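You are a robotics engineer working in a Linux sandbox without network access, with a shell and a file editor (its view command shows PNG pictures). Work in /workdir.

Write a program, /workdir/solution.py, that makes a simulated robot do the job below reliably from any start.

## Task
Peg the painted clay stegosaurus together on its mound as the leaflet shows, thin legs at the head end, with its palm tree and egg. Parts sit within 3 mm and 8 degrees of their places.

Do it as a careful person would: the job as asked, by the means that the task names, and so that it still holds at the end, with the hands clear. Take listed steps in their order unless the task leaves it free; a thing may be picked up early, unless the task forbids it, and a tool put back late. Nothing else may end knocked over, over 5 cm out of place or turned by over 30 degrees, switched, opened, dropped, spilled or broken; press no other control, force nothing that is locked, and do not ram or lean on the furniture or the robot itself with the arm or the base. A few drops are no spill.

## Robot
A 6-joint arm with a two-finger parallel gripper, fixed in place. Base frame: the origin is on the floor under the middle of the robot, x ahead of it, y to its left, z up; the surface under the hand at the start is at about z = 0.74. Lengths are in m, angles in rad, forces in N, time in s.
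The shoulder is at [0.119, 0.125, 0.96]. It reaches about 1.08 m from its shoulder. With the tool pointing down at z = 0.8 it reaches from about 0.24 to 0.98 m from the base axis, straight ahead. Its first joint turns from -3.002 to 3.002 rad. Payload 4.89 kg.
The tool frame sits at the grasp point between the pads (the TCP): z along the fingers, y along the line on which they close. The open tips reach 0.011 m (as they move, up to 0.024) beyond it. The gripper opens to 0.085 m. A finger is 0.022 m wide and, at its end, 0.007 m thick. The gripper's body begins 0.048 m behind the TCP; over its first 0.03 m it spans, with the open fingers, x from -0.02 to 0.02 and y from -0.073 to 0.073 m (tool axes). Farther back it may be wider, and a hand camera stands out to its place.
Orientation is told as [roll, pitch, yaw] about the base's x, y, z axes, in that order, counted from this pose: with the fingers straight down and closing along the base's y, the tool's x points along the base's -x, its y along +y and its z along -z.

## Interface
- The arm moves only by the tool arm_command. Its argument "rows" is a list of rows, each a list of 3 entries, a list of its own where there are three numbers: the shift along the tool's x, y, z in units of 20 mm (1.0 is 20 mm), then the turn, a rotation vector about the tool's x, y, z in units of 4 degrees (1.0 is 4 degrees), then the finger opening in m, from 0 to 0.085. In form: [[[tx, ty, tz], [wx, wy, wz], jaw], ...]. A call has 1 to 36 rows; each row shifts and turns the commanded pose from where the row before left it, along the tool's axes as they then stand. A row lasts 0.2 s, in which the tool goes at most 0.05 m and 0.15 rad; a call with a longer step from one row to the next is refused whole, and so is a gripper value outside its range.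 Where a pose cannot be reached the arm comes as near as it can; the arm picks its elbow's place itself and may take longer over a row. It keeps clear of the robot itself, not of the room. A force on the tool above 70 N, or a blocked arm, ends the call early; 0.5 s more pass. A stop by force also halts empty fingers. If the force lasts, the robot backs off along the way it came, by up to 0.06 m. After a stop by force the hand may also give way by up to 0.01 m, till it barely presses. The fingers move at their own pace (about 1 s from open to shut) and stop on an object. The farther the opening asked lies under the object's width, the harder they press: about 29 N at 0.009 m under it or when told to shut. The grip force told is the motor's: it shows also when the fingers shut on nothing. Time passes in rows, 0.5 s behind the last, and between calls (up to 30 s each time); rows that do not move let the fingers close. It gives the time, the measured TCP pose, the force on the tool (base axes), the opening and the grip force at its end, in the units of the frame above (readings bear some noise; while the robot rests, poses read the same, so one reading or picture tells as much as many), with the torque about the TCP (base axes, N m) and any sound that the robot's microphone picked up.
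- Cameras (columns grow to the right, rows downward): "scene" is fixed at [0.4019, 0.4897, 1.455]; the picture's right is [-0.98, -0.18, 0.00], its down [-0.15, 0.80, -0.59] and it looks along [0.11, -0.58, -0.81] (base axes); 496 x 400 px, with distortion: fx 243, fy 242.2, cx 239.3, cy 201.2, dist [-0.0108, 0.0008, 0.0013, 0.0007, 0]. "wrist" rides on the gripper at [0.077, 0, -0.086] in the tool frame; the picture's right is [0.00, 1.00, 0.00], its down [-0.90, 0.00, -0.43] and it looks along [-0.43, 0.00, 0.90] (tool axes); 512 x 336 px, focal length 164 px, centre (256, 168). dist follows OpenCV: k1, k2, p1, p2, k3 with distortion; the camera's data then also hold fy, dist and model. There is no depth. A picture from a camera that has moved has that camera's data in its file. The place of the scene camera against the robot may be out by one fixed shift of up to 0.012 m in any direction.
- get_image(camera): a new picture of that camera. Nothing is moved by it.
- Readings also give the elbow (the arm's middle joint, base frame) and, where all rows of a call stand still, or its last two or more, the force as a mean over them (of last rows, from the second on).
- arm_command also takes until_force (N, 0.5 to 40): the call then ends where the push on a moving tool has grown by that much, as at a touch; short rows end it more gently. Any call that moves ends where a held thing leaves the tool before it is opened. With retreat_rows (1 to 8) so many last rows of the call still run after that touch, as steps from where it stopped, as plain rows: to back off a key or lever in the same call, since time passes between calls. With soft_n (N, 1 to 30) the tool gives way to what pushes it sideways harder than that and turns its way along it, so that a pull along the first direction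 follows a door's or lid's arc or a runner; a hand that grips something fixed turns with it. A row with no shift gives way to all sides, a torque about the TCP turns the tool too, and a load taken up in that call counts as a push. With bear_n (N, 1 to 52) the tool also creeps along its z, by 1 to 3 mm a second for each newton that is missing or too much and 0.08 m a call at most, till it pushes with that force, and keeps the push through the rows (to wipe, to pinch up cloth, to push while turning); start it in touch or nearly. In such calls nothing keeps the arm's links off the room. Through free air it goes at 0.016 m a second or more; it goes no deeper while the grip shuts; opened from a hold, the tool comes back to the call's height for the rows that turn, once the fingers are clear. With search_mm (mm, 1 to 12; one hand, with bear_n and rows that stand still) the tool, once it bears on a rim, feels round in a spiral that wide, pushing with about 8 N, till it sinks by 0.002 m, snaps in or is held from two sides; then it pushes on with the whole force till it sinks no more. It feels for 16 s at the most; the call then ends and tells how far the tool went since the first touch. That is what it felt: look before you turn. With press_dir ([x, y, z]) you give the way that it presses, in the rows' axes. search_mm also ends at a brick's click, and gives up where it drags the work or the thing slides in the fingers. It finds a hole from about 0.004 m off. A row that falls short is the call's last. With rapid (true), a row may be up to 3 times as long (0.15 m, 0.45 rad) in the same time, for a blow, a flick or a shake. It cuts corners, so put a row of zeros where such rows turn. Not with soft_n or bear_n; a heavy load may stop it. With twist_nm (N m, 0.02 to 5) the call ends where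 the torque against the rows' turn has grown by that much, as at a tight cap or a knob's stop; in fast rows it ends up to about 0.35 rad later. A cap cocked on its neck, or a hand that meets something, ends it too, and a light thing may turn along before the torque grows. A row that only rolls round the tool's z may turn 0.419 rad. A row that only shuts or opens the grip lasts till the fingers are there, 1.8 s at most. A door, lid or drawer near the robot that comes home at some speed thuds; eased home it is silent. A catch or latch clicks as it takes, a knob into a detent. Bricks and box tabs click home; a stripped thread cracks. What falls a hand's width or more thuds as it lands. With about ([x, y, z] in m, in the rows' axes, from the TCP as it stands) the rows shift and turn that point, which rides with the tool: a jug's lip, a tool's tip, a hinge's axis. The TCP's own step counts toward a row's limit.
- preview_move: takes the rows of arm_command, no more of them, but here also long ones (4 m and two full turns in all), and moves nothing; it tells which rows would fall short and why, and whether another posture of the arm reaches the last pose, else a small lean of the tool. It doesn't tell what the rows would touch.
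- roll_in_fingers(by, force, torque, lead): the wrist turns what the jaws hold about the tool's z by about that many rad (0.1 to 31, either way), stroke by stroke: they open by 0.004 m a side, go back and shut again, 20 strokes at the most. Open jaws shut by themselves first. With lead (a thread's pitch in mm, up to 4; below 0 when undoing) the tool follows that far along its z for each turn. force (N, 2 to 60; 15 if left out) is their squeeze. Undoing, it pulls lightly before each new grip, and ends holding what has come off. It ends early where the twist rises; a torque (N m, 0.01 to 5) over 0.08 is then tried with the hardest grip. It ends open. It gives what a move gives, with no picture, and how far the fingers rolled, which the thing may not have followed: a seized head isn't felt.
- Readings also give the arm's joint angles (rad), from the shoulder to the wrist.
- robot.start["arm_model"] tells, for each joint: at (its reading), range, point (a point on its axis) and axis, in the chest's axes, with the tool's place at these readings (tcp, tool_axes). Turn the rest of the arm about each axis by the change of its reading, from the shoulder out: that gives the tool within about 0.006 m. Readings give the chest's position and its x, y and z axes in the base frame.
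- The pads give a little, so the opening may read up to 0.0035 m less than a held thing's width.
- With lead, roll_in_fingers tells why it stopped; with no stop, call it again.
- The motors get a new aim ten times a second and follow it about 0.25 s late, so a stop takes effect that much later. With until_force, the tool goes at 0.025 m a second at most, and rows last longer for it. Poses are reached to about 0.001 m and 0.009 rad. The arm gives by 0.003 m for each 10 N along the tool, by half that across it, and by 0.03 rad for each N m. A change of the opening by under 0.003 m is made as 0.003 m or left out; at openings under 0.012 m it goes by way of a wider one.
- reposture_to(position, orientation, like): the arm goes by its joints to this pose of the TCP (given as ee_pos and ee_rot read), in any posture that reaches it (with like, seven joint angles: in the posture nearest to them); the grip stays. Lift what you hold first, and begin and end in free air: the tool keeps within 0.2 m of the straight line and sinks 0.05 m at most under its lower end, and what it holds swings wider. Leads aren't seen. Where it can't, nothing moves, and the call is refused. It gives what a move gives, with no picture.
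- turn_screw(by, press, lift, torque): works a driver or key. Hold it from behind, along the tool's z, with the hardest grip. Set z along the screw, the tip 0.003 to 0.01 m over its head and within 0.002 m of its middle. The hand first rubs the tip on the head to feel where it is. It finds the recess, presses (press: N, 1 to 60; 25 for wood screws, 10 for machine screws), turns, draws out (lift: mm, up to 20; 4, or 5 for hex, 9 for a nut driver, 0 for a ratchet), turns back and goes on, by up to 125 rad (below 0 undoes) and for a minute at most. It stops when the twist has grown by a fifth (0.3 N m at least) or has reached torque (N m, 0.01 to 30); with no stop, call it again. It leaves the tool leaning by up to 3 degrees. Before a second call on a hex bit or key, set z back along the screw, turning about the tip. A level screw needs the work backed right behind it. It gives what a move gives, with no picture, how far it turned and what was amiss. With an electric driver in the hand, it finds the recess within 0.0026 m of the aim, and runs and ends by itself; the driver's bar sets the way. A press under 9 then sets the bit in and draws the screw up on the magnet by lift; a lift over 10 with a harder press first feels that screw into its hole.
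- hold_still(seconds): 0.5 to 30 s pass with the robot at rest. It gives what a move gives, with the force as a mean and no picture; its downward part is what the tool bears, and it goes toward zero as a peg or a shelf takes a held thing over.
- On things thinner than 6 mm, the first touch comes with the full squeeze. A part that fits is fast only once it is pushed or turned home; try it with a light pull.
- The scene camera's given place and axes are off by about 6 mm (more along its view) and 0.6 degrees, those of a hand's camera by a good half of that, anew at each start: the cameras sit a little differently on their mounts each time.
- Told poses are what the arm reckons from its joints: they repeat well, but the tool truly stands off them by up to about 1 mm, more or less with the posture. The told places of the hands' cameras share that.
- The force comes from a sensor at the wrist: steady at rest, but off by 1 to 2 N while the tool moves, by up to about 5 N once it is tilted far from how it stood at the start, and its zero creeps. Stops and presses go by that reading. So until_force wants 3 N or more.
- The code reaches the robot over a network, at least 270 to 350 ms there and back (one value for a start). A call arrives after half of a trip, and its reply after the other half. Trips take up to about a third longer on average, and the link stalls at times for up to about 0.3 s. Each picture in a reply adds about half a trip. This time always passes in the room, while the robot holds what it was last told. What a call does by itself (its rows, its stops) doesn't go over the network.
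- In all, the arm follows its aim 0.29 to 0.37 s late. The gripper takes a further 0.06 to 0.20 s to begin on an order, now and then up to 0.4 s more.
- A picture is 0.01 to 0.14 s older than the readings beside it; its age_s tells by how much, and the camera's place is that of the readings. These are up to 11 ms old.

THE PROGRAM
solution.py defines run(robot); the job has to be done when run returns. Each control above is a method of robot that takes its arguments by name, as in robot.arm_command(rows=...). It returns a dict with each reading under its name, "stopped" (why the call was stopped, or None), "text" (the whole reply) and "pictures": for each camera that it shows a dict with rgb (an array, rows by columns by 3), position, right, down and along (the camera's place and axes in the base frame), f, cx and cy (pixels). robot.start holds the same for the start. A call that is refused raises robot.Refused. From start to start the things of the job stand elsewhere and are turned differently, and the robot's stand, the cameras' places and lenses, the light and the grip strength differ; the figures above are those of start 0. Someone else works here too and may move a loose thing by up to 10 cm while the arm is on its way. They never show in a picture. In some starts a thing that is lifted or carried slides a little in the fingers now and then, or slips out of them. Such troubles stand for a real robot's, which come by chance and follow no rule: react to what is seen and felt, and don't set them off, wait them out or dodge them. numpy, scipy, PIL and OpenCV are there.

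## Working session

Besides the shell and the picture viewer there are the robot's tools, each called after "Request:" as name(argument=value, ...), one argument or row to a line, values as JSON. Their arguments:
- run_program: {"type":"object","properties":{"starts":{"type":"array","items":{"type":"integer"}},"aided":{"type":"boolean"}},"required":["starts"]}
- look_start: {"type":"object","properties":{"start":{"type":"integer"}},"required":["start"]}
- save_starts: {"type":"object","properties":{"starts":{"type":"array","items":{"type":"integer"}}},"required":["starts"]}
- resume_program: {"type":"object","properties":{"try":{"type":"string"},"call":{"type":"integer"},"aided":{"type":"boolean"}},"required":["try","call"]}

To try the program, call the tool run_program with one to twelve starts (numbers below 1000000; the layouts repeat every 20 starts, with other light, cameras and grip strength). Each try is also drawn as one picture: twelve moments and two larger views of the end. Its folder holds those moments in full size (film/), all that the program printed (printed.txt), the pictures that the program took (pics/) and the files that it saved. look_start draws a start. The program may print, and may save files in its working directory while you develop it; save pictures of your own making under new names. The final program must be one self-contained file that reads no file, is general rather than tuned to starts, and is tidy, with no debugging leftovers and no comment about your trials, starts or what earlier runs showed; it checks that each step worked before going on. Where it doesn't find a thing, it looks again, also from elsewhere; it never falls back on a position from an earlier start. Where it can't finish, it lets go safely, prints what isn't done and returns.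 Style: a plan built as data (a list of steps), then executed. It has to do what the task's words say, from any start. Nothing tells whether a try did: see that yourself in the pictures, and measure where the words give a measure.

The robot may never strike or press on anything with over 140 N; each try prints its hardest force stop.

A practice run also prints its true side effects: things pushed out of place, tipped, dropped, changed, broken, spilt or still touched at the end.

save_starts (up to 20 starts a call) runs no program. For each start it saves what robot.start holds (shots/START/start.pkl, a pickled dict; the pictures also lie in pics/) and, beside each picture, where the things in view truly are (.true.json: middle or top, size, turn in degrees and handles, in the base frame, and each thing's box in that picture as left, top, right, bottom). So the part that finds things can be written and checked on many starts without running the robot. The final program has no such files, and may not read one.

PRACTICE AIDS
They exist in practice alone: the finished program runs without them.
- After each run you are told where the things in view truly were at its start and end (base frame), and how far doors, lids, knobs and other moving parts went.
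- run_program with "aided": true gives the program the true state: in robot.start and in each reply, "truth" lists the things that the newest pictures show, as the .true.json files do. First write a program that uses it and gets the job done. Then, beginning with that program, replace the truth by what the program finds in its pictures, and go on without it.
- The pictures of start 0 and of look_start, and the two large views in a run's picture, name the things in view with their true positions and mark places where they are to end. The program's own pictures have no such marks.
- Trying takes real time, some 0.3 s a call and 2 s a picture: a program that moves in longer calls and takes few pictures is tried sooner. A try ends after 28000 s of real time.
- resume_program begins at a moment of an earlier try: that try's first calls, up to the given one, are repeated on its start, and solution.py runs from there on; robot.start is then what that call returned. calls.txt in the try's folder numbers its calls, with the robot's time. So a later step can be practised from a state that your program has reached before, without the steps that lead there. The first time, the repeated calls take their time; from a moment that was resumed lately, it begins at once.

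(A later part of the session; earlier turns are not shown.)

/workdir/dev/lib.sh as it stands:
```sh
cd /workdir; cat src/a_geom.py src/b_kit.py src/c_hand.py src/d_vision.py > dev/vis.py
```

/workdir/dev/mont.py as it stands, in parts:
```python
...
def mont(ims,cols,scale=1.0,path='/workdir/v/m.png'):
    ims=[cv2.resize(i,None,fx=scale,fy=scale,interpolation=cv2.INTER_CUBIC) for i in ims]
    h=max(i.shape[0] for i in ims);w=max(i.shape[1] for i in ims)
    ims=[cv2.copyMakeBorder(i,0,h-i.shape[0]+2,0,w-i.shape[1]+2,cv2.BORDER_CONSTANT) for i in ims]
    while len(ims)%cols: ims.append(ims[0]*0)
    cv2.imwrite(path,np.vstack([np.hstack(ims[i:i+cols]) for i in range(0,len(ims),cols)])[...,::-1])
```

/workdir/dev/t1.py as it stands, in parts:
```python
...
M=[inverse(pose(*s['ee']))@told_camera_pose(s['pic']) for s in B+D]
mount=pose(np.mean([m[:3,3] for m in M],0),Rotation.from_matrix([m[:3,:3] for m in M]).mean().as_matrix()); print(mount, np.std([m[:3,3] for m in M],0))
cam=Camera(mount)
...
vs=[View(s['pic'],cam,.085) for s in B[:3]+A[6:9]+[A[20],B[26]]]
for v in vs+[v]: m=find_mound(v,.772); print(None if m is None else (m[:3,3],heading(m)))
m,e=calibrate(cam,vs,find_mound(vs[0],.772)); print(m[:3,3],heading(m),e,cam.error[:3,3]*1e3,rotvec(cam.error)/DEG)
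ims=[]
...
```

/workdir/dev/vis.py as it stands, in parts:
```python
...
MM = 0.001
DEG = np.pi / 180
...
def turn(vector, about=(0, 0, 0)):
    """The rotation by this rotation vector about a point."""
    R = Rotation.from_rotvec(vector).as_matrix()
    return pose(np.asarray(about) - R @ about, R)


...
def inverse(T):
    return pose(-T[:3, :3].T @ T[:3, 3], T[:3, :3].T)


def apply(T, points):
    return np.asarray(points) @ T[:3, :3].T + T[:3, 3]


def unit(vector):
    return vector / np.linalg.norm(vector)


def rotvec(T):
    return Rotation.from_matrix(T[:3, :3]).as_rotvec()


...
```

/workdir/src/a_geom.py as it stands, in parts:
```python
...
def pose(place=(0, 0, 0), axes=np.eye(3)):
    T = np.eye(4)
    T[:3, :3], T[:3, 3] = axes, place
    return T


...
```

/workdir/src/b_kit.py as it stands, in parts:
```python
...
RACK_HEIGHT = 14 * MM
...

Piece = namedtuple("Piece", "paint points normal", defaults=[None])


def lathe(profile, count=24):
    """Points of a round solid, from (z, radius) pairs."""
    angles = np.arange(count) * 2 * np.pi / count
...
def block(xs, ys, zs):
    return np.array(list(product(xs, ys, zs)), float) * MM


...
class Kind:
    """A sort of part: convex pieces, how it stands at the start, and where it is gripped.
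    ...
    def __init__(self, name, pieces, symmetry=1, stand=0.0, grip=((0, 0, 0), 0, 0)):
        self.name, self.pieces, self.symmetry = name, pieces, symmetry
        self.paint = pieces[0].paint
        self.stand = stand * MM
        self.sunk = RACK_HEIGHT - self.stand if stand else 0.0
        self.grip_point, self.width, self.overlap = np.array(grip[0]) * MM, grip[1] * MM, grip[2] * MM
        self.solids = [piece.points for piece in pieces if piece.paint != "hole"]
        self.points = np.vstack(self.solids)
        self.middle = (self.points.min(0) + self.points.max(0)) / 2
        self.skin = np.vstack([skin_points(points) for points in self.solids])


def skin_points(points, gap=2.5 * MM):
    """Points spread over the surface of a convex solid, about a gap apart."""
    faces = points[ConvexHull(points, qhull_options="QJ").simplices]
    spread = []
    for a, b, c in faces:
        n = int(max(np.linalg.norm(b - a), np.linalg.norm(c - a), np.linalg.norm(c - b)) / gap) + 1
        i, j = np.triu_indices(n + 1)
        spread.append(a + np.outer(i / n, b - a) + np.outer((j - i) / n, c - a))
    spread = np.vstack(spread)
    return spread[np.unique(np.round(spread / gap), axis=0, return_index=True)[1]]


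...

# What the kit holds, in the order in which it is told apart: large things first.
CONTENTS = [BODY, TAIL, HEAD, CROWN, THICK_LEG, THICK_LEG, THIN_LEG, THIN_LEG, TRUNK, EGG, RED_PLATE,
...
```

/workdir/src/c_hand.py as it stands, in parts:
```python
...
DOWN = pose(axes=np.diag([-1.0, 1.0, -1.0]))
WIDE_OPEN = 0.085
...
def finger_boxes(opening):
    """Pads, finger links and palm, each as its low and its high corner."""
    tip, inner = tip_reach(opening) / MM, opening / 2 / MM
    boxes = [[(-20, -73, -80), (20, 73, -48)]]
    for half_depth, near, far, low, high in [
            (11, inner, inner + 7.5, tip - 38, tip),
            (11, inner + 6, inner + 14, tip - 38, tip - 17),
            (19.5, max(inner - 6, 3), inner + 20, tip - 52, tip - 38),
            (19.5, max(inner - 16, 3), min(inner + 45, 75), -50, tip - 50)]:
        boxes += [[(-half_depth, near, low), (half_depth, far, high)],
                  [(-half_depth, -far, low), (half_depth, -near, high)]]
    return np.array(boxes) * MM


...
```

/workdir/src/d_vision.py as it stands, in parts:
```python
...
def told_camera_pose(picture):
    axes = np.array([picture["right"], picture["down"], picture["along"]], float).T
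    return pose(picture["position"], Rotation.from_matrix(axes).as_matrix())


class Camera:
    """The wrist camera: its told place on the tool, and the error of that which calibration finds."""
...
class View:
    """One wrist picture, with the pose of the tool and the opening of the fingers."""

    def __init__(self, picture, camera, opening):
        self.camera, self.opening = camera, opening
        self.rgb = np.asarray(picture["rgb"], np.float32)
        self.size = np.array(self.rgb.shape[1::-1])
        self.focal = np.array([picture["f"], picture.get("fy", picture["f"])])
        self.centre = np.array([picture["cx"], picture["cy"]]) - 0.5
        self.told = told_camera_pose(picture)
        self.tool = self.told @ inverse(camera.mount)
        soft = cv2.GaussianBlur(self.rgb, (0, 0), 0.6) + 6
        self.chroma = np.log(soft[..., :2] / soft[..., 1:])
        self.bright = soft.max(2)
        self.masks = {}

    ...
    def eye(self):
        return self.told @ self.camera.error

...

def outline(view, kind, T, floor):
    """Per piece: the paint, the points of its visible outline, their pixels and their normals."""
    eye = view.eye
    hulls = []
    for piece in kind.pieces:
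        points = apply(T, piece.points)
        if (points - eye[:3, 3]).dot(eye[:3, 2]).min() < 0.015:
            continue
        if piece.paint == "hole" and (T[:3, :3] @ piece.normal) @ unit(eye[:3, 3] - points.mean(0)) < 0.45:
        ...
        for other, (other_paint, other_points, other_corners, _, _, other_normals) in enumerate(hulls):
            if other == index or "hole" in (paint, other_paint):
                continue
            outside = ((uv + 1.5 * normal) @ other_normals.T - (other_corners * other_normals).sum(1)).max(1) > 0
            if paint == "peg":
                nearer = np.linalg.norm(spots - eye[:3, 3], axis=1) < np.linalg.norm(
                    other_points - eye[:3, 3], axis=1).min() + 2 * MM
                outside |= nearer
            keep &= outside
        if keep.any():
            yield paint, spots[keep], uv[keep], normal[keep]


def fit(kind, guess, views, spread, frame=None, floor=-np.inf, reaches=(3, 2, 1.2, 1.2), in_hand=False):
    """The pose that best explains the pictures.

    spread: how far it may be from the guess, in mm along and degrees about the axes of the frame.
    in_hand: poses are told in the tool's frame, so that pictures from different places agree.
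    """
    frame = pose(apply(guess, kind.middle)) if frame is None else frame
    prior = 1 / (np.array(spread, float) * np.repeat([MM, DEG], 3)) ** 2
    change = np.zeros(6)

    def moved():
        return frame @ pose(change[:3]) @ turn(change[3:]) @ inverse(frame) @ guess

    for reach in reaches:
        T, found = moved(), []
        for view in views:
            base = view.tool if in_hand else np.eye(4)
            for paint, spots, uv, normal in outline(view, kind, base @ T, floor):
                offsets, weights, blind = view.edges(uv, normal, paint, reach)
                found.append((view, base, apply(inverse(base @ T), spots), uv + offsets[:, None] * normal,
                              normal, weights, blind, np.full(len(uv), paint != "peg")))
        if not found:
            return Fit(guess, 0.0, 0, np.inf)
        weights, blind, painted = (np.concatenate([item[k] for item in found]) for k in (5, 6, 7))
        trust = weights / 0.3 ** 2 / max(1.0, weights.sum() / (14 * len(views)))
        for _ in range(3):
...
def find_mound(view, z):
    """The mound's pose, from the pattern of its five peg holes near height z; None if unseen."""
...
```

```bash
cd /workdir && python - <<'E'
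import re
s=open('dev/t1.py').read()
s=s.replace("mount=pose(np.mean([m[:3,3] for m in M],0)","M=[m for m in M if np.linalg.norm(m[:3,3]-[.077,0,-.086])<.003]\nmount=pose(np.mean([m[:3,3] for m in M],0)").replace("find_mound(vs[0],.772))","find_mound(vs[1],.772))")
open('dev/t1.py','w').write(s)
E
bash dev/lib.sh; cd dev && python t1.py; cat mont.py; ls ../runs ../runs/006_start0; python -c "
import pickle
for r in ('003','004','005','006'):
    S=pickle.load(open('/workdir/runs/%s_start0/shots.pkl'%r,'rb'))
    print(r,[(i,s['tag']) for i,s in enumerate(S)])
"
```

```text
import 0.6633872985839844 [('palm crown', 830), ('thick leg', 944), ('egg', 282), ('mound', 13306), ('tail', 1513), ('thin leg', 692), ('palm trunk', 1075), ('red plate', 325), ('body', 5081), ('tail spike', 184), ('head', 1358), ('yellow plate', 228), ('orange plate', 266)]
[[ 0.0008 -0.9025 -0.4306  0.0766]
 [ 1.      0.0009 -0.0001 -0.    ]
 [ 0.0005 -0.4306  0.9025 -0.0864]
 [ 0.      0.      0.      1.    ]] [0.0002 0.0003 0.0002]
[0.6919 0.118  0.752 ] 0.0 [0.15 0.38] [-0.0122  0.0099]
None
(array([0.7395, 0.1189, 0.7726]), np.float64(1.56910317359486))
(array([0.7375, 0.1215, 0.7722]), np.float64(1.5705366332903283))
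None
(array([0.7393, 0.1187, 0.7728]), np.float64(1.5698958170166235))
(array([0.7376, 0.1216, 0.7723]), np.float64(1.5705901859401699))
(array([0.7408, 0.1211, 0.7715]), np.float64(1.5745840592035518))
(array([0.7402, 0.1211, 0.7732]), np.float64(1.5750994674966872))
None
[0.7385 0.1202 0.7717] 1.57384141577396 0.07061515931700058 [-1.641  -0.915   0.0237] [ 0.193   0.2229 -0.1134]
import sys,pickle,cv2,numpy as np
def mont(ims,cols,scale=1.0,path='/workdir/v/m.png'):
    ims=[cv2.resize(i,None,fx=scale,fy=scale,interpolation=cv2.INTER_CUBIC) for i in ims]
    h=max(i.shape[0] for i in ims);w=max(i.shape[1] for i in ims)
    ims=[cv2.copyMakeBorder(i,0,h-i.shape[0]+2,0,w-i.shape[1]+2,cv2.BORDER_CONSTANT) for i in ims]
    while len(ims)%cols: ims.append(ims[0]*0)
    cv2.imwrite(path,np.vstack([np.hstack(ims[i:i+cols]) for i in range(0,len(ims),cols)])[...,::-1])
../runs:
002_start5
003_start0
004_start0
005_start0
006_start0

../runs/006_start0:
calls.txt
film
film.png
pics
printed.txt
shots.pkl
solution.py
003 [(0, 'top'), (1, 'leaflet'), (2, 'leaflet'), (3, 'leaflet'), (4, 'leaflet'), (5, 'leaflet'), (6, 'mound'), (7, 'mound'), (8, 'mound'), (9, 'part'), (10, 'part'), (11, 'part'), (12, 'part'), (13, 'part'), (14, 'part'), (15, 'part'), (16, 'part'), (17, 'part'), (18, 'part'), (19, 'part'), (20, 'part')]
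004 [(0, 'pre'), (1, 'gripped'), (2, 'lifted'), (3, 'over'), (4, 'in'), (5, 'after'), (6, 'pre'), (7, 'gripped'), (8, 'lifted'), (9, 'over'), (10, 'in'), (11, 'after'), (12, 'pre'), (13, 'gripped'), (14, 'lifted'), (15, 'over'), (16, 'in'), (17, 'after'), (18, 'pre'), (19, 'gripped'), (20, 'lifted'), (21, 'over'), (22, 'in'), (23, 'after')]
005 [(0, 'mound'), (1, 'mound'), (2, 'mound'), (3, 'side'), (4, 'side'), (5, 'side'), (6, 'side'), (7, 'side'), (8, 'side'), (9, 'side'), (10, 'tail'), (11, 'body'), (12, 'end'), (13, 'end'), (14, 'end'), (15, 'top'), (16, 'top'), (17, 'top'), (18, 'top'), (19, 'top'), (20, 'top'), (21, 'top'), (22, 'top'), (23, 'egg'), (24, 'crown'), (25, 'crown'), (26, 'trunk'), (27, 'edge'), (28, 'edge'), (29, 'legs'), (30, 'pre'), (31, 'gripped'), (32, 'lifted'), (33, 'over'), (34, 'over'), (35, 'in'), (36, 'after'), (37, 'socket'), (38, 'bodyside'), (39, 'socket')]
006 [(0, 'head gripped'), (1, 'head lifted'), (2, 'head over'), (3, 'head in'), (4, 'head after'), (5, 'tail gripped'), (6, 'tail lifted'), (7, 'tail over'), (8, 'tail in'), (9, 'tail after'), (10, 'yellow gripped'), (11, 'yellow lifted'), (12, 'yellow over'), (13, 'yellow in'), (14, 'yellow after'), (15, 'orange gripped'), (16, 'orange lifted'), (17, 'orange over'), (18, 'orange in'), (19, 'orange after'), (20, 'red gripped'), (21, 'red lifted'), (22, 'red over'), (23, 'red in'), (24, 'red after'), (25, 'orange gripped'), (26, 'orange lifted'), (27, 'orange over'), (28, 'orange in'), (29, 'orange after'), (30, 'yellow gripped'), (31, 'yellow lifted'), (32, 'yellow over'), (33, 'yellow in'), (34, 'yellow after'), (35, 'spike gripped'), (36, 'spike lifted'), (37, 'spike over'), (38, 'spike in'), (39, 'spike after'), (40, 'spike gripped'), (41, 'spike lifted'), (42, 'spike over'), (43, 'spike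 in'), (44, 'spike after'), (45, 'egg gripped'), (46, 'egg lifted'), (47, 'egg over'), (48, 'egg in'), (49, 'egg after'), (50, 'trunk gripped'), (51, 'trunk lifted'), (52, 'trunk over'), (53, 'trunk in'), (54, 'trunk after'), (55, 'crown gripped'), (56, 'crown lifted'), (57, 'crown over'), (58, 'crown in'), (59, 'crown after'), (60, 'end')]
```

View /workdir/v/a.png

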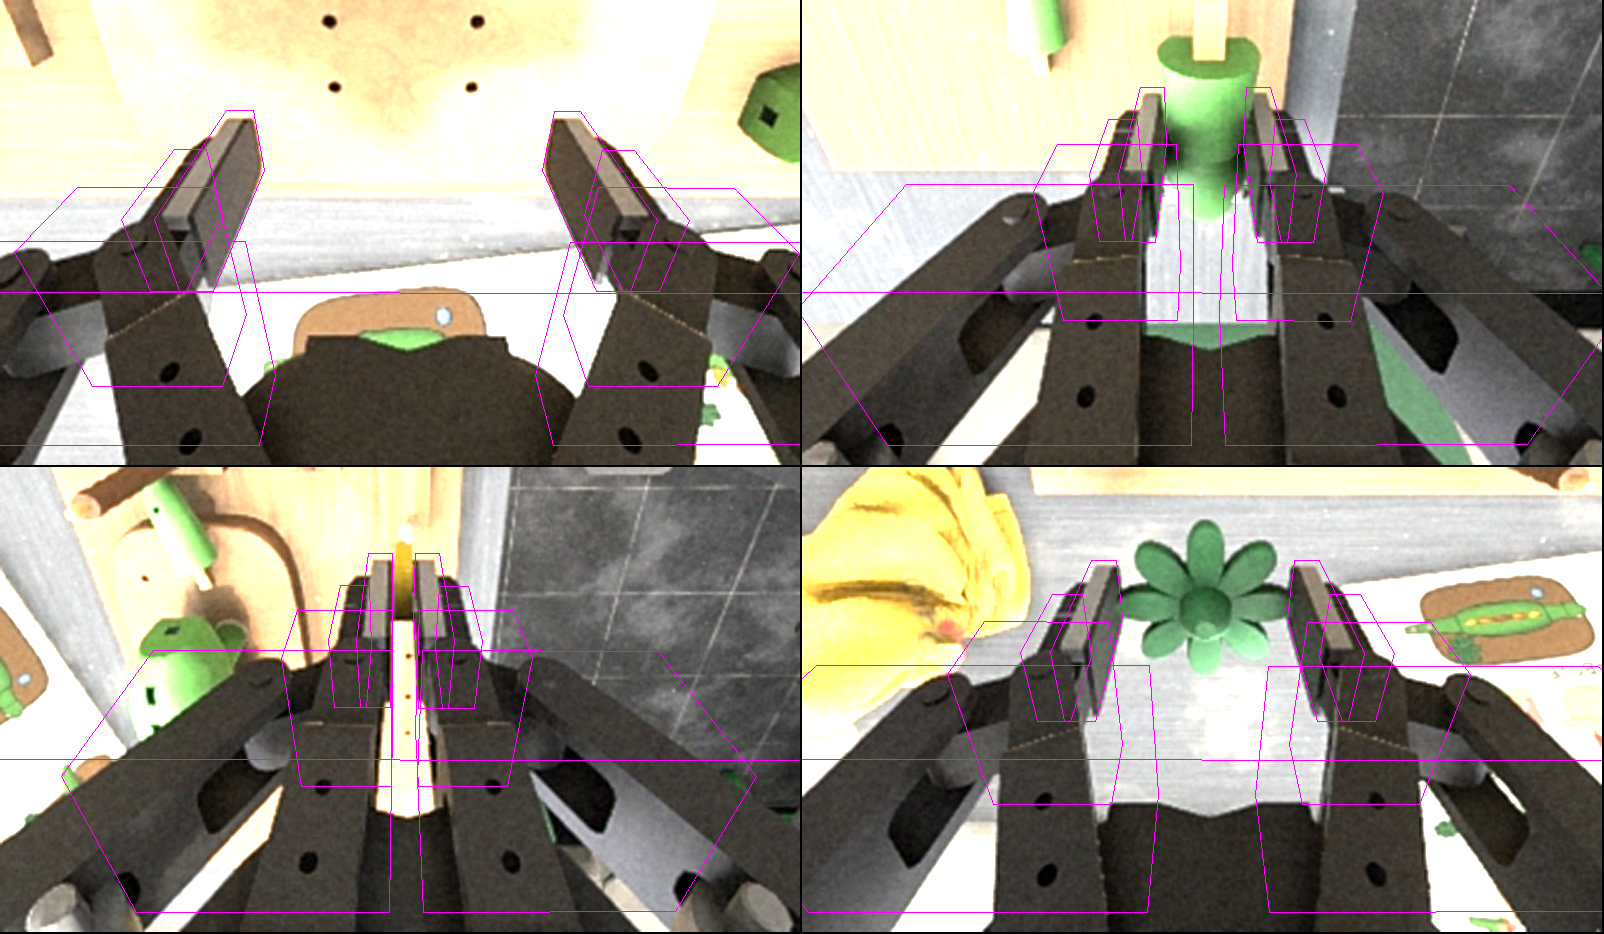

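```bash
cd /workdir && cat dev/e4.py && sed -n 1,75p runs/006_start0/printed.txt | cut -c1-230 && python -c "
import json,glob
f=sorted(glob.glob('shots/0/pics/*.true.json'))
print(f); d=json.load(open(f[0])); print(json.dumps(d)[:1500])"
```

```text
def run(robot):
    a=Arm(robot)
    H=np.pi/2
    def mv(p,R,**k):
        a.go(p,R,ang=.14,**k); a.sync(); a.go(p,R,still=1)
    def pick(p,R,op,up,name):
        a.verbose=False
        a.go([p[0],p[1],up],R,jaw=op,ang=.14); a.sync(); mv(p,R,step=.02); a.grip(0.0); print(name,'grip',a.last['grip_width'],a.last['ft_force'],a.meas()[0]); a.shot(name+' gripped')
        a.go([p[0],p[1],up],step=0.02,still=2); a.shot(name+' lifted'); print(a.last['ft_force']); a.tr(name,np.array(p[:2]))
    def put(p,R,d,dist,up,op,name,lim=5):
        p=np.array(p);d=np.array(d,float); q=p-d*dist
        a.go([q[0],q[1],up],R,ang=.14); a.sync(); mv(q,R,step=.02); a.shot(name+' over')
        a.verbose=True
        f0=np.array(a.last['ft_force'])
        a.go(p+d*0.006,R,step=0.002,until_force=lim); print('   short by',(p-a.meas()[0])@d*1000)
        a.verbose=False
        a.shot(name+' in'); a.sync(); a.go(a.p,still=1); a.tr(name,p)
        a.grip(op); a.go([p[0],p[1],up],step=0.02); a.shot(name+' after'); a.go(a.p,still=1); a.tr(name,p)
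    bx,by=0.7394,0.1210
    pick([.5886,.3822,.7785],rot(H),.05,.88,'head')
    put([bx,by+.072+.027,.8347],rot(H),[0,-1,0],.023,.9,.05,'head')
    pick([.6786,.3701,.7780],rot(H),.05,.91,'tail')
    put([bx,by-.072-.030,.8347],rot(H),[0,1,0],.023,.92,.05,'tail')
    a.go([.65,0,.96])
    for name,(x,y),dy,zs,gz in (('yellow',(.5835,-.0648),.052,50.4,.795),('orange',(.5834,-.1249),.027,55.4,.797),('red',(.6435,-.0648),0,56.6,.80),('orange',(.5834,-.1848),-.027,55.4,.797),('yellow',(.6435,-.1248),-.052,50.4,.795)):
        pick([x,y,gz],rot(H),.028,.95,name)
        put([bx,by+dy,gz+.806+zs/1000-.766],rot(H),[0,0,-1],.02,.95,.022,name)
    for (x,y),dy,zs in (((.5786,-.0047),-.048,20.7),((.6436,-.1848),-.076,16.6)):
        pick([x,y,.7935],rot(H),.03,.95,'spike')
        put([bx,by-.072+dy,.7935+.8087+zs/1000-.766],rot(H),[0,0,-1],.022,.95,.026,'spike')
    a.go([.68,-.15,.96],rot(0))
    pick([.7284,-.1848,.7915],rot(0),.04,.95,'egg')
    a.go([.68,-.15,.96],rot(0))
    put([.6975,.195,.7975],rot(0),[0,0,-1],.016,.96,.034,'egg')
    pick([.7284,-.0648,.86],rot(0),.04,1.04,'trunk')
    put([.7815,.0382,.866],rot(0),[0,0,-1],.02,1.02,.034,'trunk')
    pick([.7935,-.1298,.7785],rot(0),.075,.96,'crown')
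    put([.7815,.0382,.7785+.870-.752],rot(0),[0,0,-1],.02,.98,.075,'crown')
    a.go([.62,.1,.97],rot(0,-.5)); a.go([.62,.1,.87]); a.shot('end')
    a.dump()
head grip 0.0256 [-0.3, -0.1, -0.2] [0.589  0.3823 0.7782]
[-0.1, -0.4, -1.2]
  TRUTH green dinosaur head [0.587, 0.378, 0.866] -91.0 0 [0.853, 0.879]
t 265.1 p [0.7397 0.2161 0.8357] e [0.3 2.1 1. ] r [-0.   0.2  0.1] F [0.1, 3.2, 1.0] T [-0.01, -0.06, 0.04] w 0.0256 29.4  {'until_force': 5}
   short by -3.9000000000000146
  TRUTH green dinosaur head [0.739, 0.212, 0.823] -91.0 0 [0.809, 0.836]
  TRUTH green dinosaur head [0.739, 0.216, 0.821] -90.0 2 [0.806, 0.835]
tail grip 0.0256 [0.0, 0.0, -0.3] [0.6784 0.3699 0.7782]
[0.1, -0.5, -1.0]
  TRUTH green dinosaur tail [0.678, 0.363, 0.897] -91.0 0 [0.884, 0.909]
t 293.4 p [0.7396 0.0042 0.8355] e [  0.2 -20.8   0.8] r [-0.1 -0.2  0.1] F [0.1, -2.3, -0.6] T [-0.01, -0.03, -0.01] w 0.0256 29.0 stopped in row 8: the force on the tool changed by as much as was asked; the commanded pose now li
   short by 14.800000000000004
  TRUTH green dinosaur tail [0.74, -0.002, 0.825] -90.0 10 [0.803, 0.847]
  TRUTH green dinosaur tail [0.743, -0.017, 0.783] -70.0 7 [0.763, 0.802]
yellow grip 0.0072 [-0.9, -0.3, -0.1] [ 0.5837 -0.0644  0.7947]
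[-0.2, -0.4, -0.8]
  TRUTH yellow back plate [0.584, -0.065, 0.927] -90.0 1 [0.909, 0.944]
t 324.0 p [0.7397 0.1725 0.8829] e [ 0.3 -0.5  3.5] r [0.  0.  0.1] F [-0.2, -0.6, 0.3] T [0.08, 0.0, 0.01] w 0.0072 28.5 stopped in row 14: the force on the tool changed by as much as was asked; the commanded pose now lies on the
   short by -2.4999999999999467
  TRUTH yellow back plate [0.739, 0.172, 0.86] -90.0 1 [0.842, 0.877]
  TRUTH yellow back plate [0.739, 0.172, 0.86] -90.0 0 [0.842, 0.877]
orange grip 0.0068 [-0.3, -0.3, -0.7] [ 0.5831 -0.1247  0.7971]
[-0.3, -0.5, -0.8]
  TRUTH orange back plate [0.584, -0.124, 0.927] -90.0 0 [0.907, 0.948]
t 353.6 p [0.7386 0.1477 0.8921] e [-0.8 -0.3  5.7] r [-0.2  0.  -0.3] F [-0.1, -0.7, 0.5] T [0.08, -0.06, 0.01] w 0.0068 28.7 stopped in row 14: the force on the tool changed by as much as was asked; the commanded pose now lies o
   short by -0.300000000000078
  TRUTH orange back plate [0.739, 0.148, 0.869] -90.0 0 [0.849, 0.89]
  TRUTH orange back plate [0.739, 0.148, 0.869] -90.0 0 [0.849, 0.889]
red grip 0.0068 [-0.7, -0.2, -0.2] [ 0.6437 -0.0647  0.7999]
[0.1, 0.1, -1.1]
  TRUTH red back plate [0.644, -0.064, 0.927] -90.0 0 [0.903, 0.95]
t 382.0 p [0.7394 0.1207 0.8968] e [ 0.  -0.3  6.2] r [0.  0.  0.2] F [0.2, -0.5, 0.1] T [0.08, 0.01, 0.01] w 0.0068 28.8 stopped in row 14: the force on the tool changed by as much as was asked; the commanded pose now lies on the
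   short by 0.19999999999997797
  TRUTH red back plate [0.739, 0.121, 0.875] -90.0 0 [0.851, 0.898]
  TRUTH red back plate [0.739, 0.121, 0.875] -90.0 0 [0.851, 0.898]
orange grip 0.0068 [-0.6, -0.3, -0.4] [ 0.5839 -0.1849  0.7974]
[-0.2, -0.4, -0.9]
  TRUTH orange back plate [0.584, -0.184, 0.927] -90.0 0 [0.907, 0.947]
t 411.6 p [0.739  0.0941 0.8923] e [-0.4  0.1  5.9] r [-0.  -0.1 -0.1] F [0.0, -0.1, 0.7] T [0.0, -0.05, 0.0] w 0.0068 29.1 stopped in row 14: the force on the tool changed by as much as was asked; the commanded pose now lies on t
   short by -0.10000000000010001
  TRUTH orange back plate [0.739, 0.094, 0.869] -90.0 0 [0.849, 0.889]
  TRUTH orange back plate [0.739, 0.094, 0.869] -90.0 0 [0.849, 0.889]
yellow grip 0.0068 [-0.1, -0.4, 0.0] [ 0.643  -0.1252  0.7945]
[0.3, -0.3, -0.9]
  TRUTH yellow back plate [0.643, -0.124, 0.927] -90.0 1 [0.91, 0.945]
t 440.5 p [0.7398 0.0686 0.8828] e [ 0.4 -0.4  3.4] r [0.1 0.  0.3] F [0.0, -0.3, 0.5] T [0.03, 0.02, 0.01] w 0.0072 28.6 stopped in row 14: the force on the tool changed by as much as was asked; the commanded pose now lies on the
   short by -2.5999999999999357
  TRUTH yellow back plate [0.74, 0.069, 0.86] -89.0 1 [0.842, 0.877]
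  TRUTH yellow back plate [0.74, 0.069, 0.86] -89.0 0 [0.842, 0.877]
spike grip 0.012 [-0.9, -0.4, -0.6] [ 0.5793 -0.0043  0.7937]
[0.4, -0.2, -0.9]
  TRUTH cream tail spike [0.579, -0.005, 0.931] -90.0 4 [0.91, 0.953]
t 469.7 p [0.7388 0.0013 0.8507] e [-0.6  0.3 -0.2] r [ 0.  -0.1  0.1] F [0.0, 0.3, 0.1] T [-0.04, -0.01, 0.01] w 0.012 29.3  {'until_force': 5}
   short by -6.199999999999761
  TRUTH cream tail spike [0.739, 0.001, 0.831] -90.0 4 [0.809, 0.853]
  TRUTH cream tail spike [0.733, -0.019, 0.758] 53.0 93 [0.748, 0.767]
spike grip 0.012 [0.1, -0.5, -0.4] [ 0.6438 -0.185   0.7934]
[0.4, -0.5, -0.8]
  TRUTH cream tail spike [0.644, -0.184, 0.932] -90.0 2 [0.91, 0.954]
t 498.9 p [ 0.7396 -0.0268  0.8468] e [0.2 0.2 0. ] r [ 0.  -0.4  0. ] F [0.2, 0.3, 0.0] T [-0.04, 0.02, 0.0] w 0.012 28.6  {'until_force': 5}
   short by -5.999999999999783
  TRUTH cream tail spike [0.74, -0.027, 0.828] -90.0 1 [0.806, 0.849]
  TRUTH cream tail spike [0.734, -0.019, 0.758] 53.0 93 [0.748, 0.767]
egg grip 0.0196 [0.4, -1.2, -0.1] [ 0.729  -0.1848  0.7925]
[0.1, 0.0, -1.1]
  TRUTH blue clay egg [0.727, -0.184, 0.93] -90.0 0 [0.917, 0.944]
t 533.1 p [0.6983 0.195  0.8052] e [ 0.8  0.  13.7] r [ 0.   0.  -0.1] F [0.1, -0.1, -0.1] T [0.0, -0.01, 0.0] w 0.0196 28.6 stopped in row 7: the force on the tool changed by as much as was asked; the commanded pose now lies on t
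   short by 7.70000000000004
  TRUTH blue clay egg [0.696, 0.195, 0.785] -90.0 1 [0.772, 0.799]
  TRUTH blue clay egg [0.704, 0.195, 0.779] -92.0 62 [0.764, 0.794]
trunk grip 0.0152 [0.2, 0.2, -0.7] [ 0.7285 -0.0651  0.8602]
[-0.1, -0.4, -1.4]
  TRUTH brown palm trunk [0.728, -0.065, 0.994] -90.0 0 [0.934, 1.055]
t 563.9 p [0.7817 0.0379 0.8662] e [ 0.2 -0.3  6.2] r [-0.2 -0.1 -0.1] F [0.6, -0.3, 0.0] T [0.1, 0.02, 0.01] w 0.0152 28.7 stopped in row 14: the force on the tool changed by as much as was asked; the commanded pose now lies on t
   short by 0.19999999999997797
['shots/0/pics/000_scene.true.json', 'shots/0/pics/000_wrist.true.json']
{"time_s": 0.0, "things": [{"name": "thin green leg", "centre": [0.578, 0.225, 0.782], "size": [0.02, 0.02, 0.056], "yaw": -90.0, "tilt": 0, "foot_top_z": [0.754, 0.81], "box": [194, 248, 202, 258]}, {"name": "thin green leg", "centre": [0.578, 0.125, 0.782], "size": [0.02, 0.02, 0.056], "yaw": -90.0, "tilt": 0, "foot_top_z": [0.754, 0.81], "box": [203, 219, 211, 229]}, {"name": "thick green leg", "centre": [0.578, 0.075, 0.782], "size": [0.026, 0.026, 0.056], "yaw": -90.0, "tilt": 0, "foot_top_z": [0.754, 0.81], "box": [206, 205, 215, 217]}, {"name": "thick green leg", "centre": [0.578, 0.175, 0.782], "size": [0.026, 0.026, 0.056], "yaw": -90.0, "tilt": 0, "foot_top_z": [0.754, 0.81], "box": [198, 232, 207, 244]}, {"name": "green dinosaur body", "centre": [0.773, 0.365, 0.78], "size": [0.144, 0.057, 0.056], "yaw": -90.0, "tilt": 0, "foot_top_z": [0.752, 0.808], "box": [97, 263, 136, 320]}, {"name": "green dinosaur head", "centre": [0.588, 0.378, 0.765], "size": [0.082, 0.029, 0.026], "yaw": -90.0, "tilt": 0, "foot_top_z": [0.752, 0.778], "box": [172, 292, 188, 325]}, {"name": "green dinosaur tail", "centre": [0.678, 0.363, 0.764],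 "size": [0.111, 0.028, 0.025], "yaw": -90.0, "tilt": 0, "foot_top_z": [0.752, 0.777], "box": [140, 277, 160, 318]}, {"name": "yellow back plate", "centre": [0.583, -0.065, 0.771], "size": [0.02, 0.007, 0.035], "yaw": -90.0, "tilt": 0, "foot_top_z": [0.754, 0.789]}, {"name": "orange back plate", "centre": [0.583, -0.185, 0.774], "size": [0.023, 0.00
```

```bash
cd /workdir && python - <<'E'
s=open('src/c_hand.py').read()
s=s.replace("(19.5, max(inner - 6, 3), inner + 20, tip - 52, tip - 38),","(19.5, inner + 1, inner + 20, tip - 52, tip - 38),")
s=s.replace("(19.5, max(inner - 16, 3), min(inner + 45, 75), -50, tip - 50)]:","(19.5, min(inner + 1, 0.6 * inner + 8), min(inner + 45, 75), -50, tip - 50)]:")
open('src/c_hand.py','w').write(s)

s=open('src/b_kit.py').read()
s=s.replace('''Piece = namedtuple("Piece", "paint points normal", defaults=[None])
''','''Piece = namedtuple("Piece", "paint points normal", defaults=[None])

# A solid is bounded by planes that face these ways.
FACINGS = np.unique([np.round(unit(np.array(v, float)), 6) for v in product(range(-2, 3), repeat=3) if any(v)], axis=0)
''')
s=s.replace('''        self.skin = np.vstack([skin_points(points) for points in self.solids])
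''','''        self.radius = np.linalg.norm(self.points - self.middle, axis=1).max()
        self.bounds = np.array([(points @ FACINGS.T).max(0) for points in self.solids])
        self.skin = np.vstack([skin_points(points, np.clip(self.radius / 20, 2.5 * MM, 6 * MM))
                               for points in self.solids])

    def gap(self, points):
        """The least distance of points in this frame from the part; below 0 where one lies inside."""
        points = points[np.linalg.norm(points - self.middle, axis=1) < self.radius + 0.03]
        heights = points @ FACINGS.T
        return min((heights - bounds).max(1).min(initial=0.03) for bounds in self.bounds)


class Thing:
    """A part and its pose."""

    def __init__(self, kind, T):
        self.kind, self.pose = kind, T

    @property
    def middle(self):
        return apply(self.pose, self.kind.middle)

    def solids(self):
        return [apply(self.pose, points) for points in self.kind.solids]

    def hides(self, eye, points):
        """Which points lie behind this thing, as seen from the eye."""
        back = inverse(self.pose)
        start = apply(back, eye)
        rays = apply(back, points) - start
        passing = np.linalg.norm(np.cross(self.kind.middle - start, rays), axis=1) / np.linalg.norm(rays, axis=1)
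        near, hidden = passing < self.kind.radius, np.zeros(len(points), bool)
        if near.any():
            rates = rays[near] @ FACINGS.T + 1e-12
            for bounds in self.kind.bounds:
                shares = (bounds - FACINGS @ start) / rates
                enter, leave = np.where(rates < 0, shares, 0).max(1), np.where(rates > 0, shares, 9).min(1)
                hidden[near] |= (enter < leave) & (enter < 0.98)
        return hidden
''')
s=s.replace("def skin_points(points, gap=2.5 * MM):","def skin_points(points, gap):")
s=s.replace('''# What the kit holds''','''RACK = Kind("rack", [Piece(None, block((-20, 20), (-20, 20), (0, RACK_HEIGHT / MM)))])

# What the kit holds''')
open('src/b_kit.py','w').write(s)

s=open('src/d_vision.py').read()
s=s.replace('''def outline(view, kind, T, floor):''','''def outline(view, kind, T, floor, others):''')
s=s.replace('''            keep &= outside
        if keep.any():''','''            keep &= outside
        for thing in others:
            keep[keep] = ~thing.hides(eye[:3, 3], spots[keep])
        if keep.any():''')
s=s.replace('''def fit(kind, guess, views, spread, frame=None, floor=-np.inf, reaches=(3, 2, 1.2, 1.2), in_hand=False):''','''def fit(kind, guess, views, spread, frame=None, floor=-np.inf, others=(), reaches=(3, 2, 1.2, 1.2), in_hand=False):''')
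s=s.replace('''    in_hand: poses''','''    floor, others: what lies under this height or behind these things is hidden.
    in_hand: poses''')
s=s.replace("outline(view, kind, base @ T, floor):","outline(view, kind, base @ T, floor, list(others) + view.held):")
s=s.replace('''    def __init__(self, picture, camera, opening):
        self.camera, self.opening = camera, opening
''','''    def __init__(self, picture, camera, opening):
        self.camera, self.opening = camera, opening
        self.held = []
''')
open('src/d_vision.py','w').write(s)
E
cat > src/e_arm.py <<'E'
# ---------------------------------------------------------------------------------------------
# The arm
# ---------------------------------------------------------------------------------------------

MAX_ROWS = 36
MAX_YAW = 125 * DEG


def tool_pose(place, yaw=0.0, pitch=0.0):
    """A pose of the tool: fingers down, pitched about the closing line, then turned about the vertical."""
    return pose(place) @ turn(Z * yaw) @ turn(Y * pitch) @ DOWN


def yaw_and_lean(tool):
    """A tool pose's turn about the vertical, and the rotation vector of its lean before that turn."""
    _, _, z, w = Rotation.from_matrix((tool @ DOWN)[:3, :3]).as_quat()
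    yaw = (2 * np.arctan2(z, w) + np.pi) % (2 * np.pi) - np.pi
    return yaw, rotvec(turn(-Z * yaw) @ tool @ DOWN)


def between(start, goal, shares):
    """Tool poses on the straight way; the wrist never turns through its back."""
    (yaw_a, lean_a), (yaw_b, lean_b) = yaw_and_lean(start), yaw_and_lean(goal)
    return [pose(start[:3, 3] + share * (goal - start)[:3, 3]) @ turn(Z * (yaw_a + share * (yaw_b - yaw_a)))
            @ turn(lean_a + share * (lean_b - lean_a)) @ DOWN for share in shares]


def separation(start, goal):
    """The length of that way and the angle turned along it."""
    (yaw_a, lean_a), (yaw_b, lean_b) = yaw_and_lean(start), yaw_and_lean(goal)
    return np.linalg.norm((goal - start)[:3, 3]), np.hypot(yaw_b - yaw_a, np.linalg.norm(lean_b - lean_a))


def shifted(T, shift):
    return pose(shift) @ T


class Arm:
    """Moves the tool through poses and keeps the latest readings."""

    def __init__(self, robot):
        self.robot, self.reading = robot, robot.start
        self.jaw = min(self.width, WIDE_OPEN)
        self.camera = Camera(inverse(self.pose) @ told_camera_pose(robot.start["pictures"]["wrist"]))

    @property
    def pose(self):
        axes = Rotation.from_euler("xyz", self.reading["ee_rot"]).as_matrix()
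        return pose(self.reading["ee_pos"], axes) @ DOWN

    @property
    def width(self):
        return self.reading["grip_width"]

    @property
    def force(self):
        return np.array(self.reading["ft_force"], float)

    def follow(self, legs, rest=1, **options):
        """Go along legs, each a goal and the shift per row; False if the arm was stopped on the way."""
        rows, last = [], self.pose
        for goal, pace in legs:
            length, angle = separation(last, goal)
            count = int(np.ceil(max(length / pace, angle / min(0.13, 6 * pace), 1e-3)))
            steps = np.r_[0.5, np.ones(count - 1), 0.5] if count > 1 else np.ones(1)
            for T in between(last, goal, np.cumsum(steps) / steps.sum()):
                step, last = inverse(last) @ T, T
                rows.append([(step[:3, 3] / 0.02).tolist(), (rotvec(step) / (4 * DEG)).tolist(), self.jaw])
        rows += [[[0, 0, 0], [0, 0, 0], self.jaw]] * rest
        for first in range(0, len(rows), MAX_ROWS):
            self.reading = self.robot.arm_command(rows=rows[first:first + MAX_ROWS], **options)
            if self.reading["stopped"]:
                return False
        return True

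    def settle(self, goal, within=0.3 * MM):
        """Take out the small error that a move in free air leaves."""
        for _ in range(3):
            length, angle = separation(self.pose, goal)
            if length < within and angle < 0.4 * DEG:
                break
            self.follow([(goal, 0.01)])

    def feel(self, goals, force):
        """Go slowly through these poses till the push grows by this force; True if it did not."""
        return self.follow([(goal, 4 * MM) for goal in goals], rest=0, until_force=force)

    def grip(self, opening):
        self.jaw = float(np.clip(opening, 0, WIDE_OPEN))
        self.follow([])

    def look(self):
        return View(self.robot.get_image(camera="wrist")["pictures"]["wrist"], self.camera, self.width)
E
cat > dev/lib.sh <<'E'
cd /workdir; python - <<'P'
import glob
open('dev/vis.py','w').write('\n\n'.join(open(f).read().strip('\n')+'\n' for f in sorted(glob.glob('src/*.py'))))
P
E
bash dev/lib.sh; cd dev; cat > t2.py <<'E'
import pickle,time,sys
from vis import *
from mont import mont
np.set_printoptions(precision=4,suppress=True,linewidth=200)
A=pickle.load(open('/workdir/runs/003_start0/shots.pkl','rb'))
mount,err=pickle.load(open('cam0.pkl','rb')); cam=Camera(mount)
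V=[View(s['pic'],cam,.085) for s in A]
for i,v in enumerate(V): print(i,v.tool[:3,3],yaw_and_lean(v.tool))
mont([A[i]['pic']['rgb'] for i in (0,6,9,12,15,18)],3,1,'/workdir/v/a.png')
E
python t2.py
```

```text
0 [0.5999 0.12   1.0503] (np.float64(0.0002427507172853005), array([-0.0002, -0.0009, -0.    ]))
1 [0.8398 0.1901 0.9196] (np.float64(-0.003623952840833944), array([ 0.0026, -0.4995,  0.    ]))
2 [0.8996 0.3006 0.9698] (np.float64(-0.0036626458879376322), array([ 0.0028, -0.4995, -0.    ]))
3 [0.9304 0.1205 0.9703] (np.float64(-0.003593253401017016), array([ 0.0027, -0.4994,  0.    ]))
4 [0.8701 0.3006 0.8701] (np.float64(-0.003591837259107944), array([ 0.0024, -0.4996, -0.    ]))
5 [0.8902 0.1204 0.8701] (np.float64(-0.003734428557609526), array([ 0.003 , -0.4991, -0.    ]))
6 [0.7195 0.1299 0.8603] (np.float64(-0.002600176630507267), array([-0.0019, -0.0038,  0.    ]))
7 [0.7202 0.1301 0.8604] (np.float64(-1.5688998967842576), array([0.0018, 0.0011, 0.    ]))
8 [0.7203 0.1297 0.8602] (np.float64(1.5663769756847215), array([ 0.0031,  0.0006, -0.    ]))
9 [0.6004 0.1509 0.8602] (np.float64(-0.005297536495671995), array([-0.0015,  0.0034,  0.    ]))
10 [0.6106 0.3758 0.83  ] (np.float64(-0.004996897003692435), array([ 0.0017, -0.001 , -0.    ]))
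11 [0.6905 0.3656 0.8298] (np.float64(-0.005280064313043287), array([ 0.0016, -0.0011,  0.    ]))
12 [0.7806 0.3649 0.8597] (np.float64(-0.004973418927700646), array([ 0.0016, -0.0009, -0.    ]))
13 [0.781  0.3301 0.8599] (np.float64(1.5677720543277474), array([ 0.003 , -0.0029, -0.    ]))
14 [0.6814 0.3295 0.8296] (np.float64(1.5681241001206905), array([ 0.0029, -0.0029, -0.    ]))
15 [0.5916 0.3302 0.8295] (np.float64(1.5677219283253256), array([ 0.003 , -0.0029,  0.    ]))
16 [ 0.5997 -0.0347  0.8401] (np.float64(-0.0024932039249185856), array([ 0.0016, -0.0031, -0.    ]))
17 [ 0.5994 -0.1545  0.8401] (np.float64(-0.0022792933568132057), array([ 0.0014, -0.0031,  0.    ]))
18 [ 0.6592 -0.1546  0.8404] (np.float64(-0.002423671463915422), array([ 0.002 , -0.0032, -0.    ]))
19 [ 0.7888 -0.1702  0.8399] (np.float64(-0.0022834953493542365), array([ 0.0018, -0.0028,  0.    ]))
20 [ 0.7399 -0.0652  0.921 ] (np.float64(-0.0022812881514480132), array([ 0.0016, -0.0034, -0.    ]))
```

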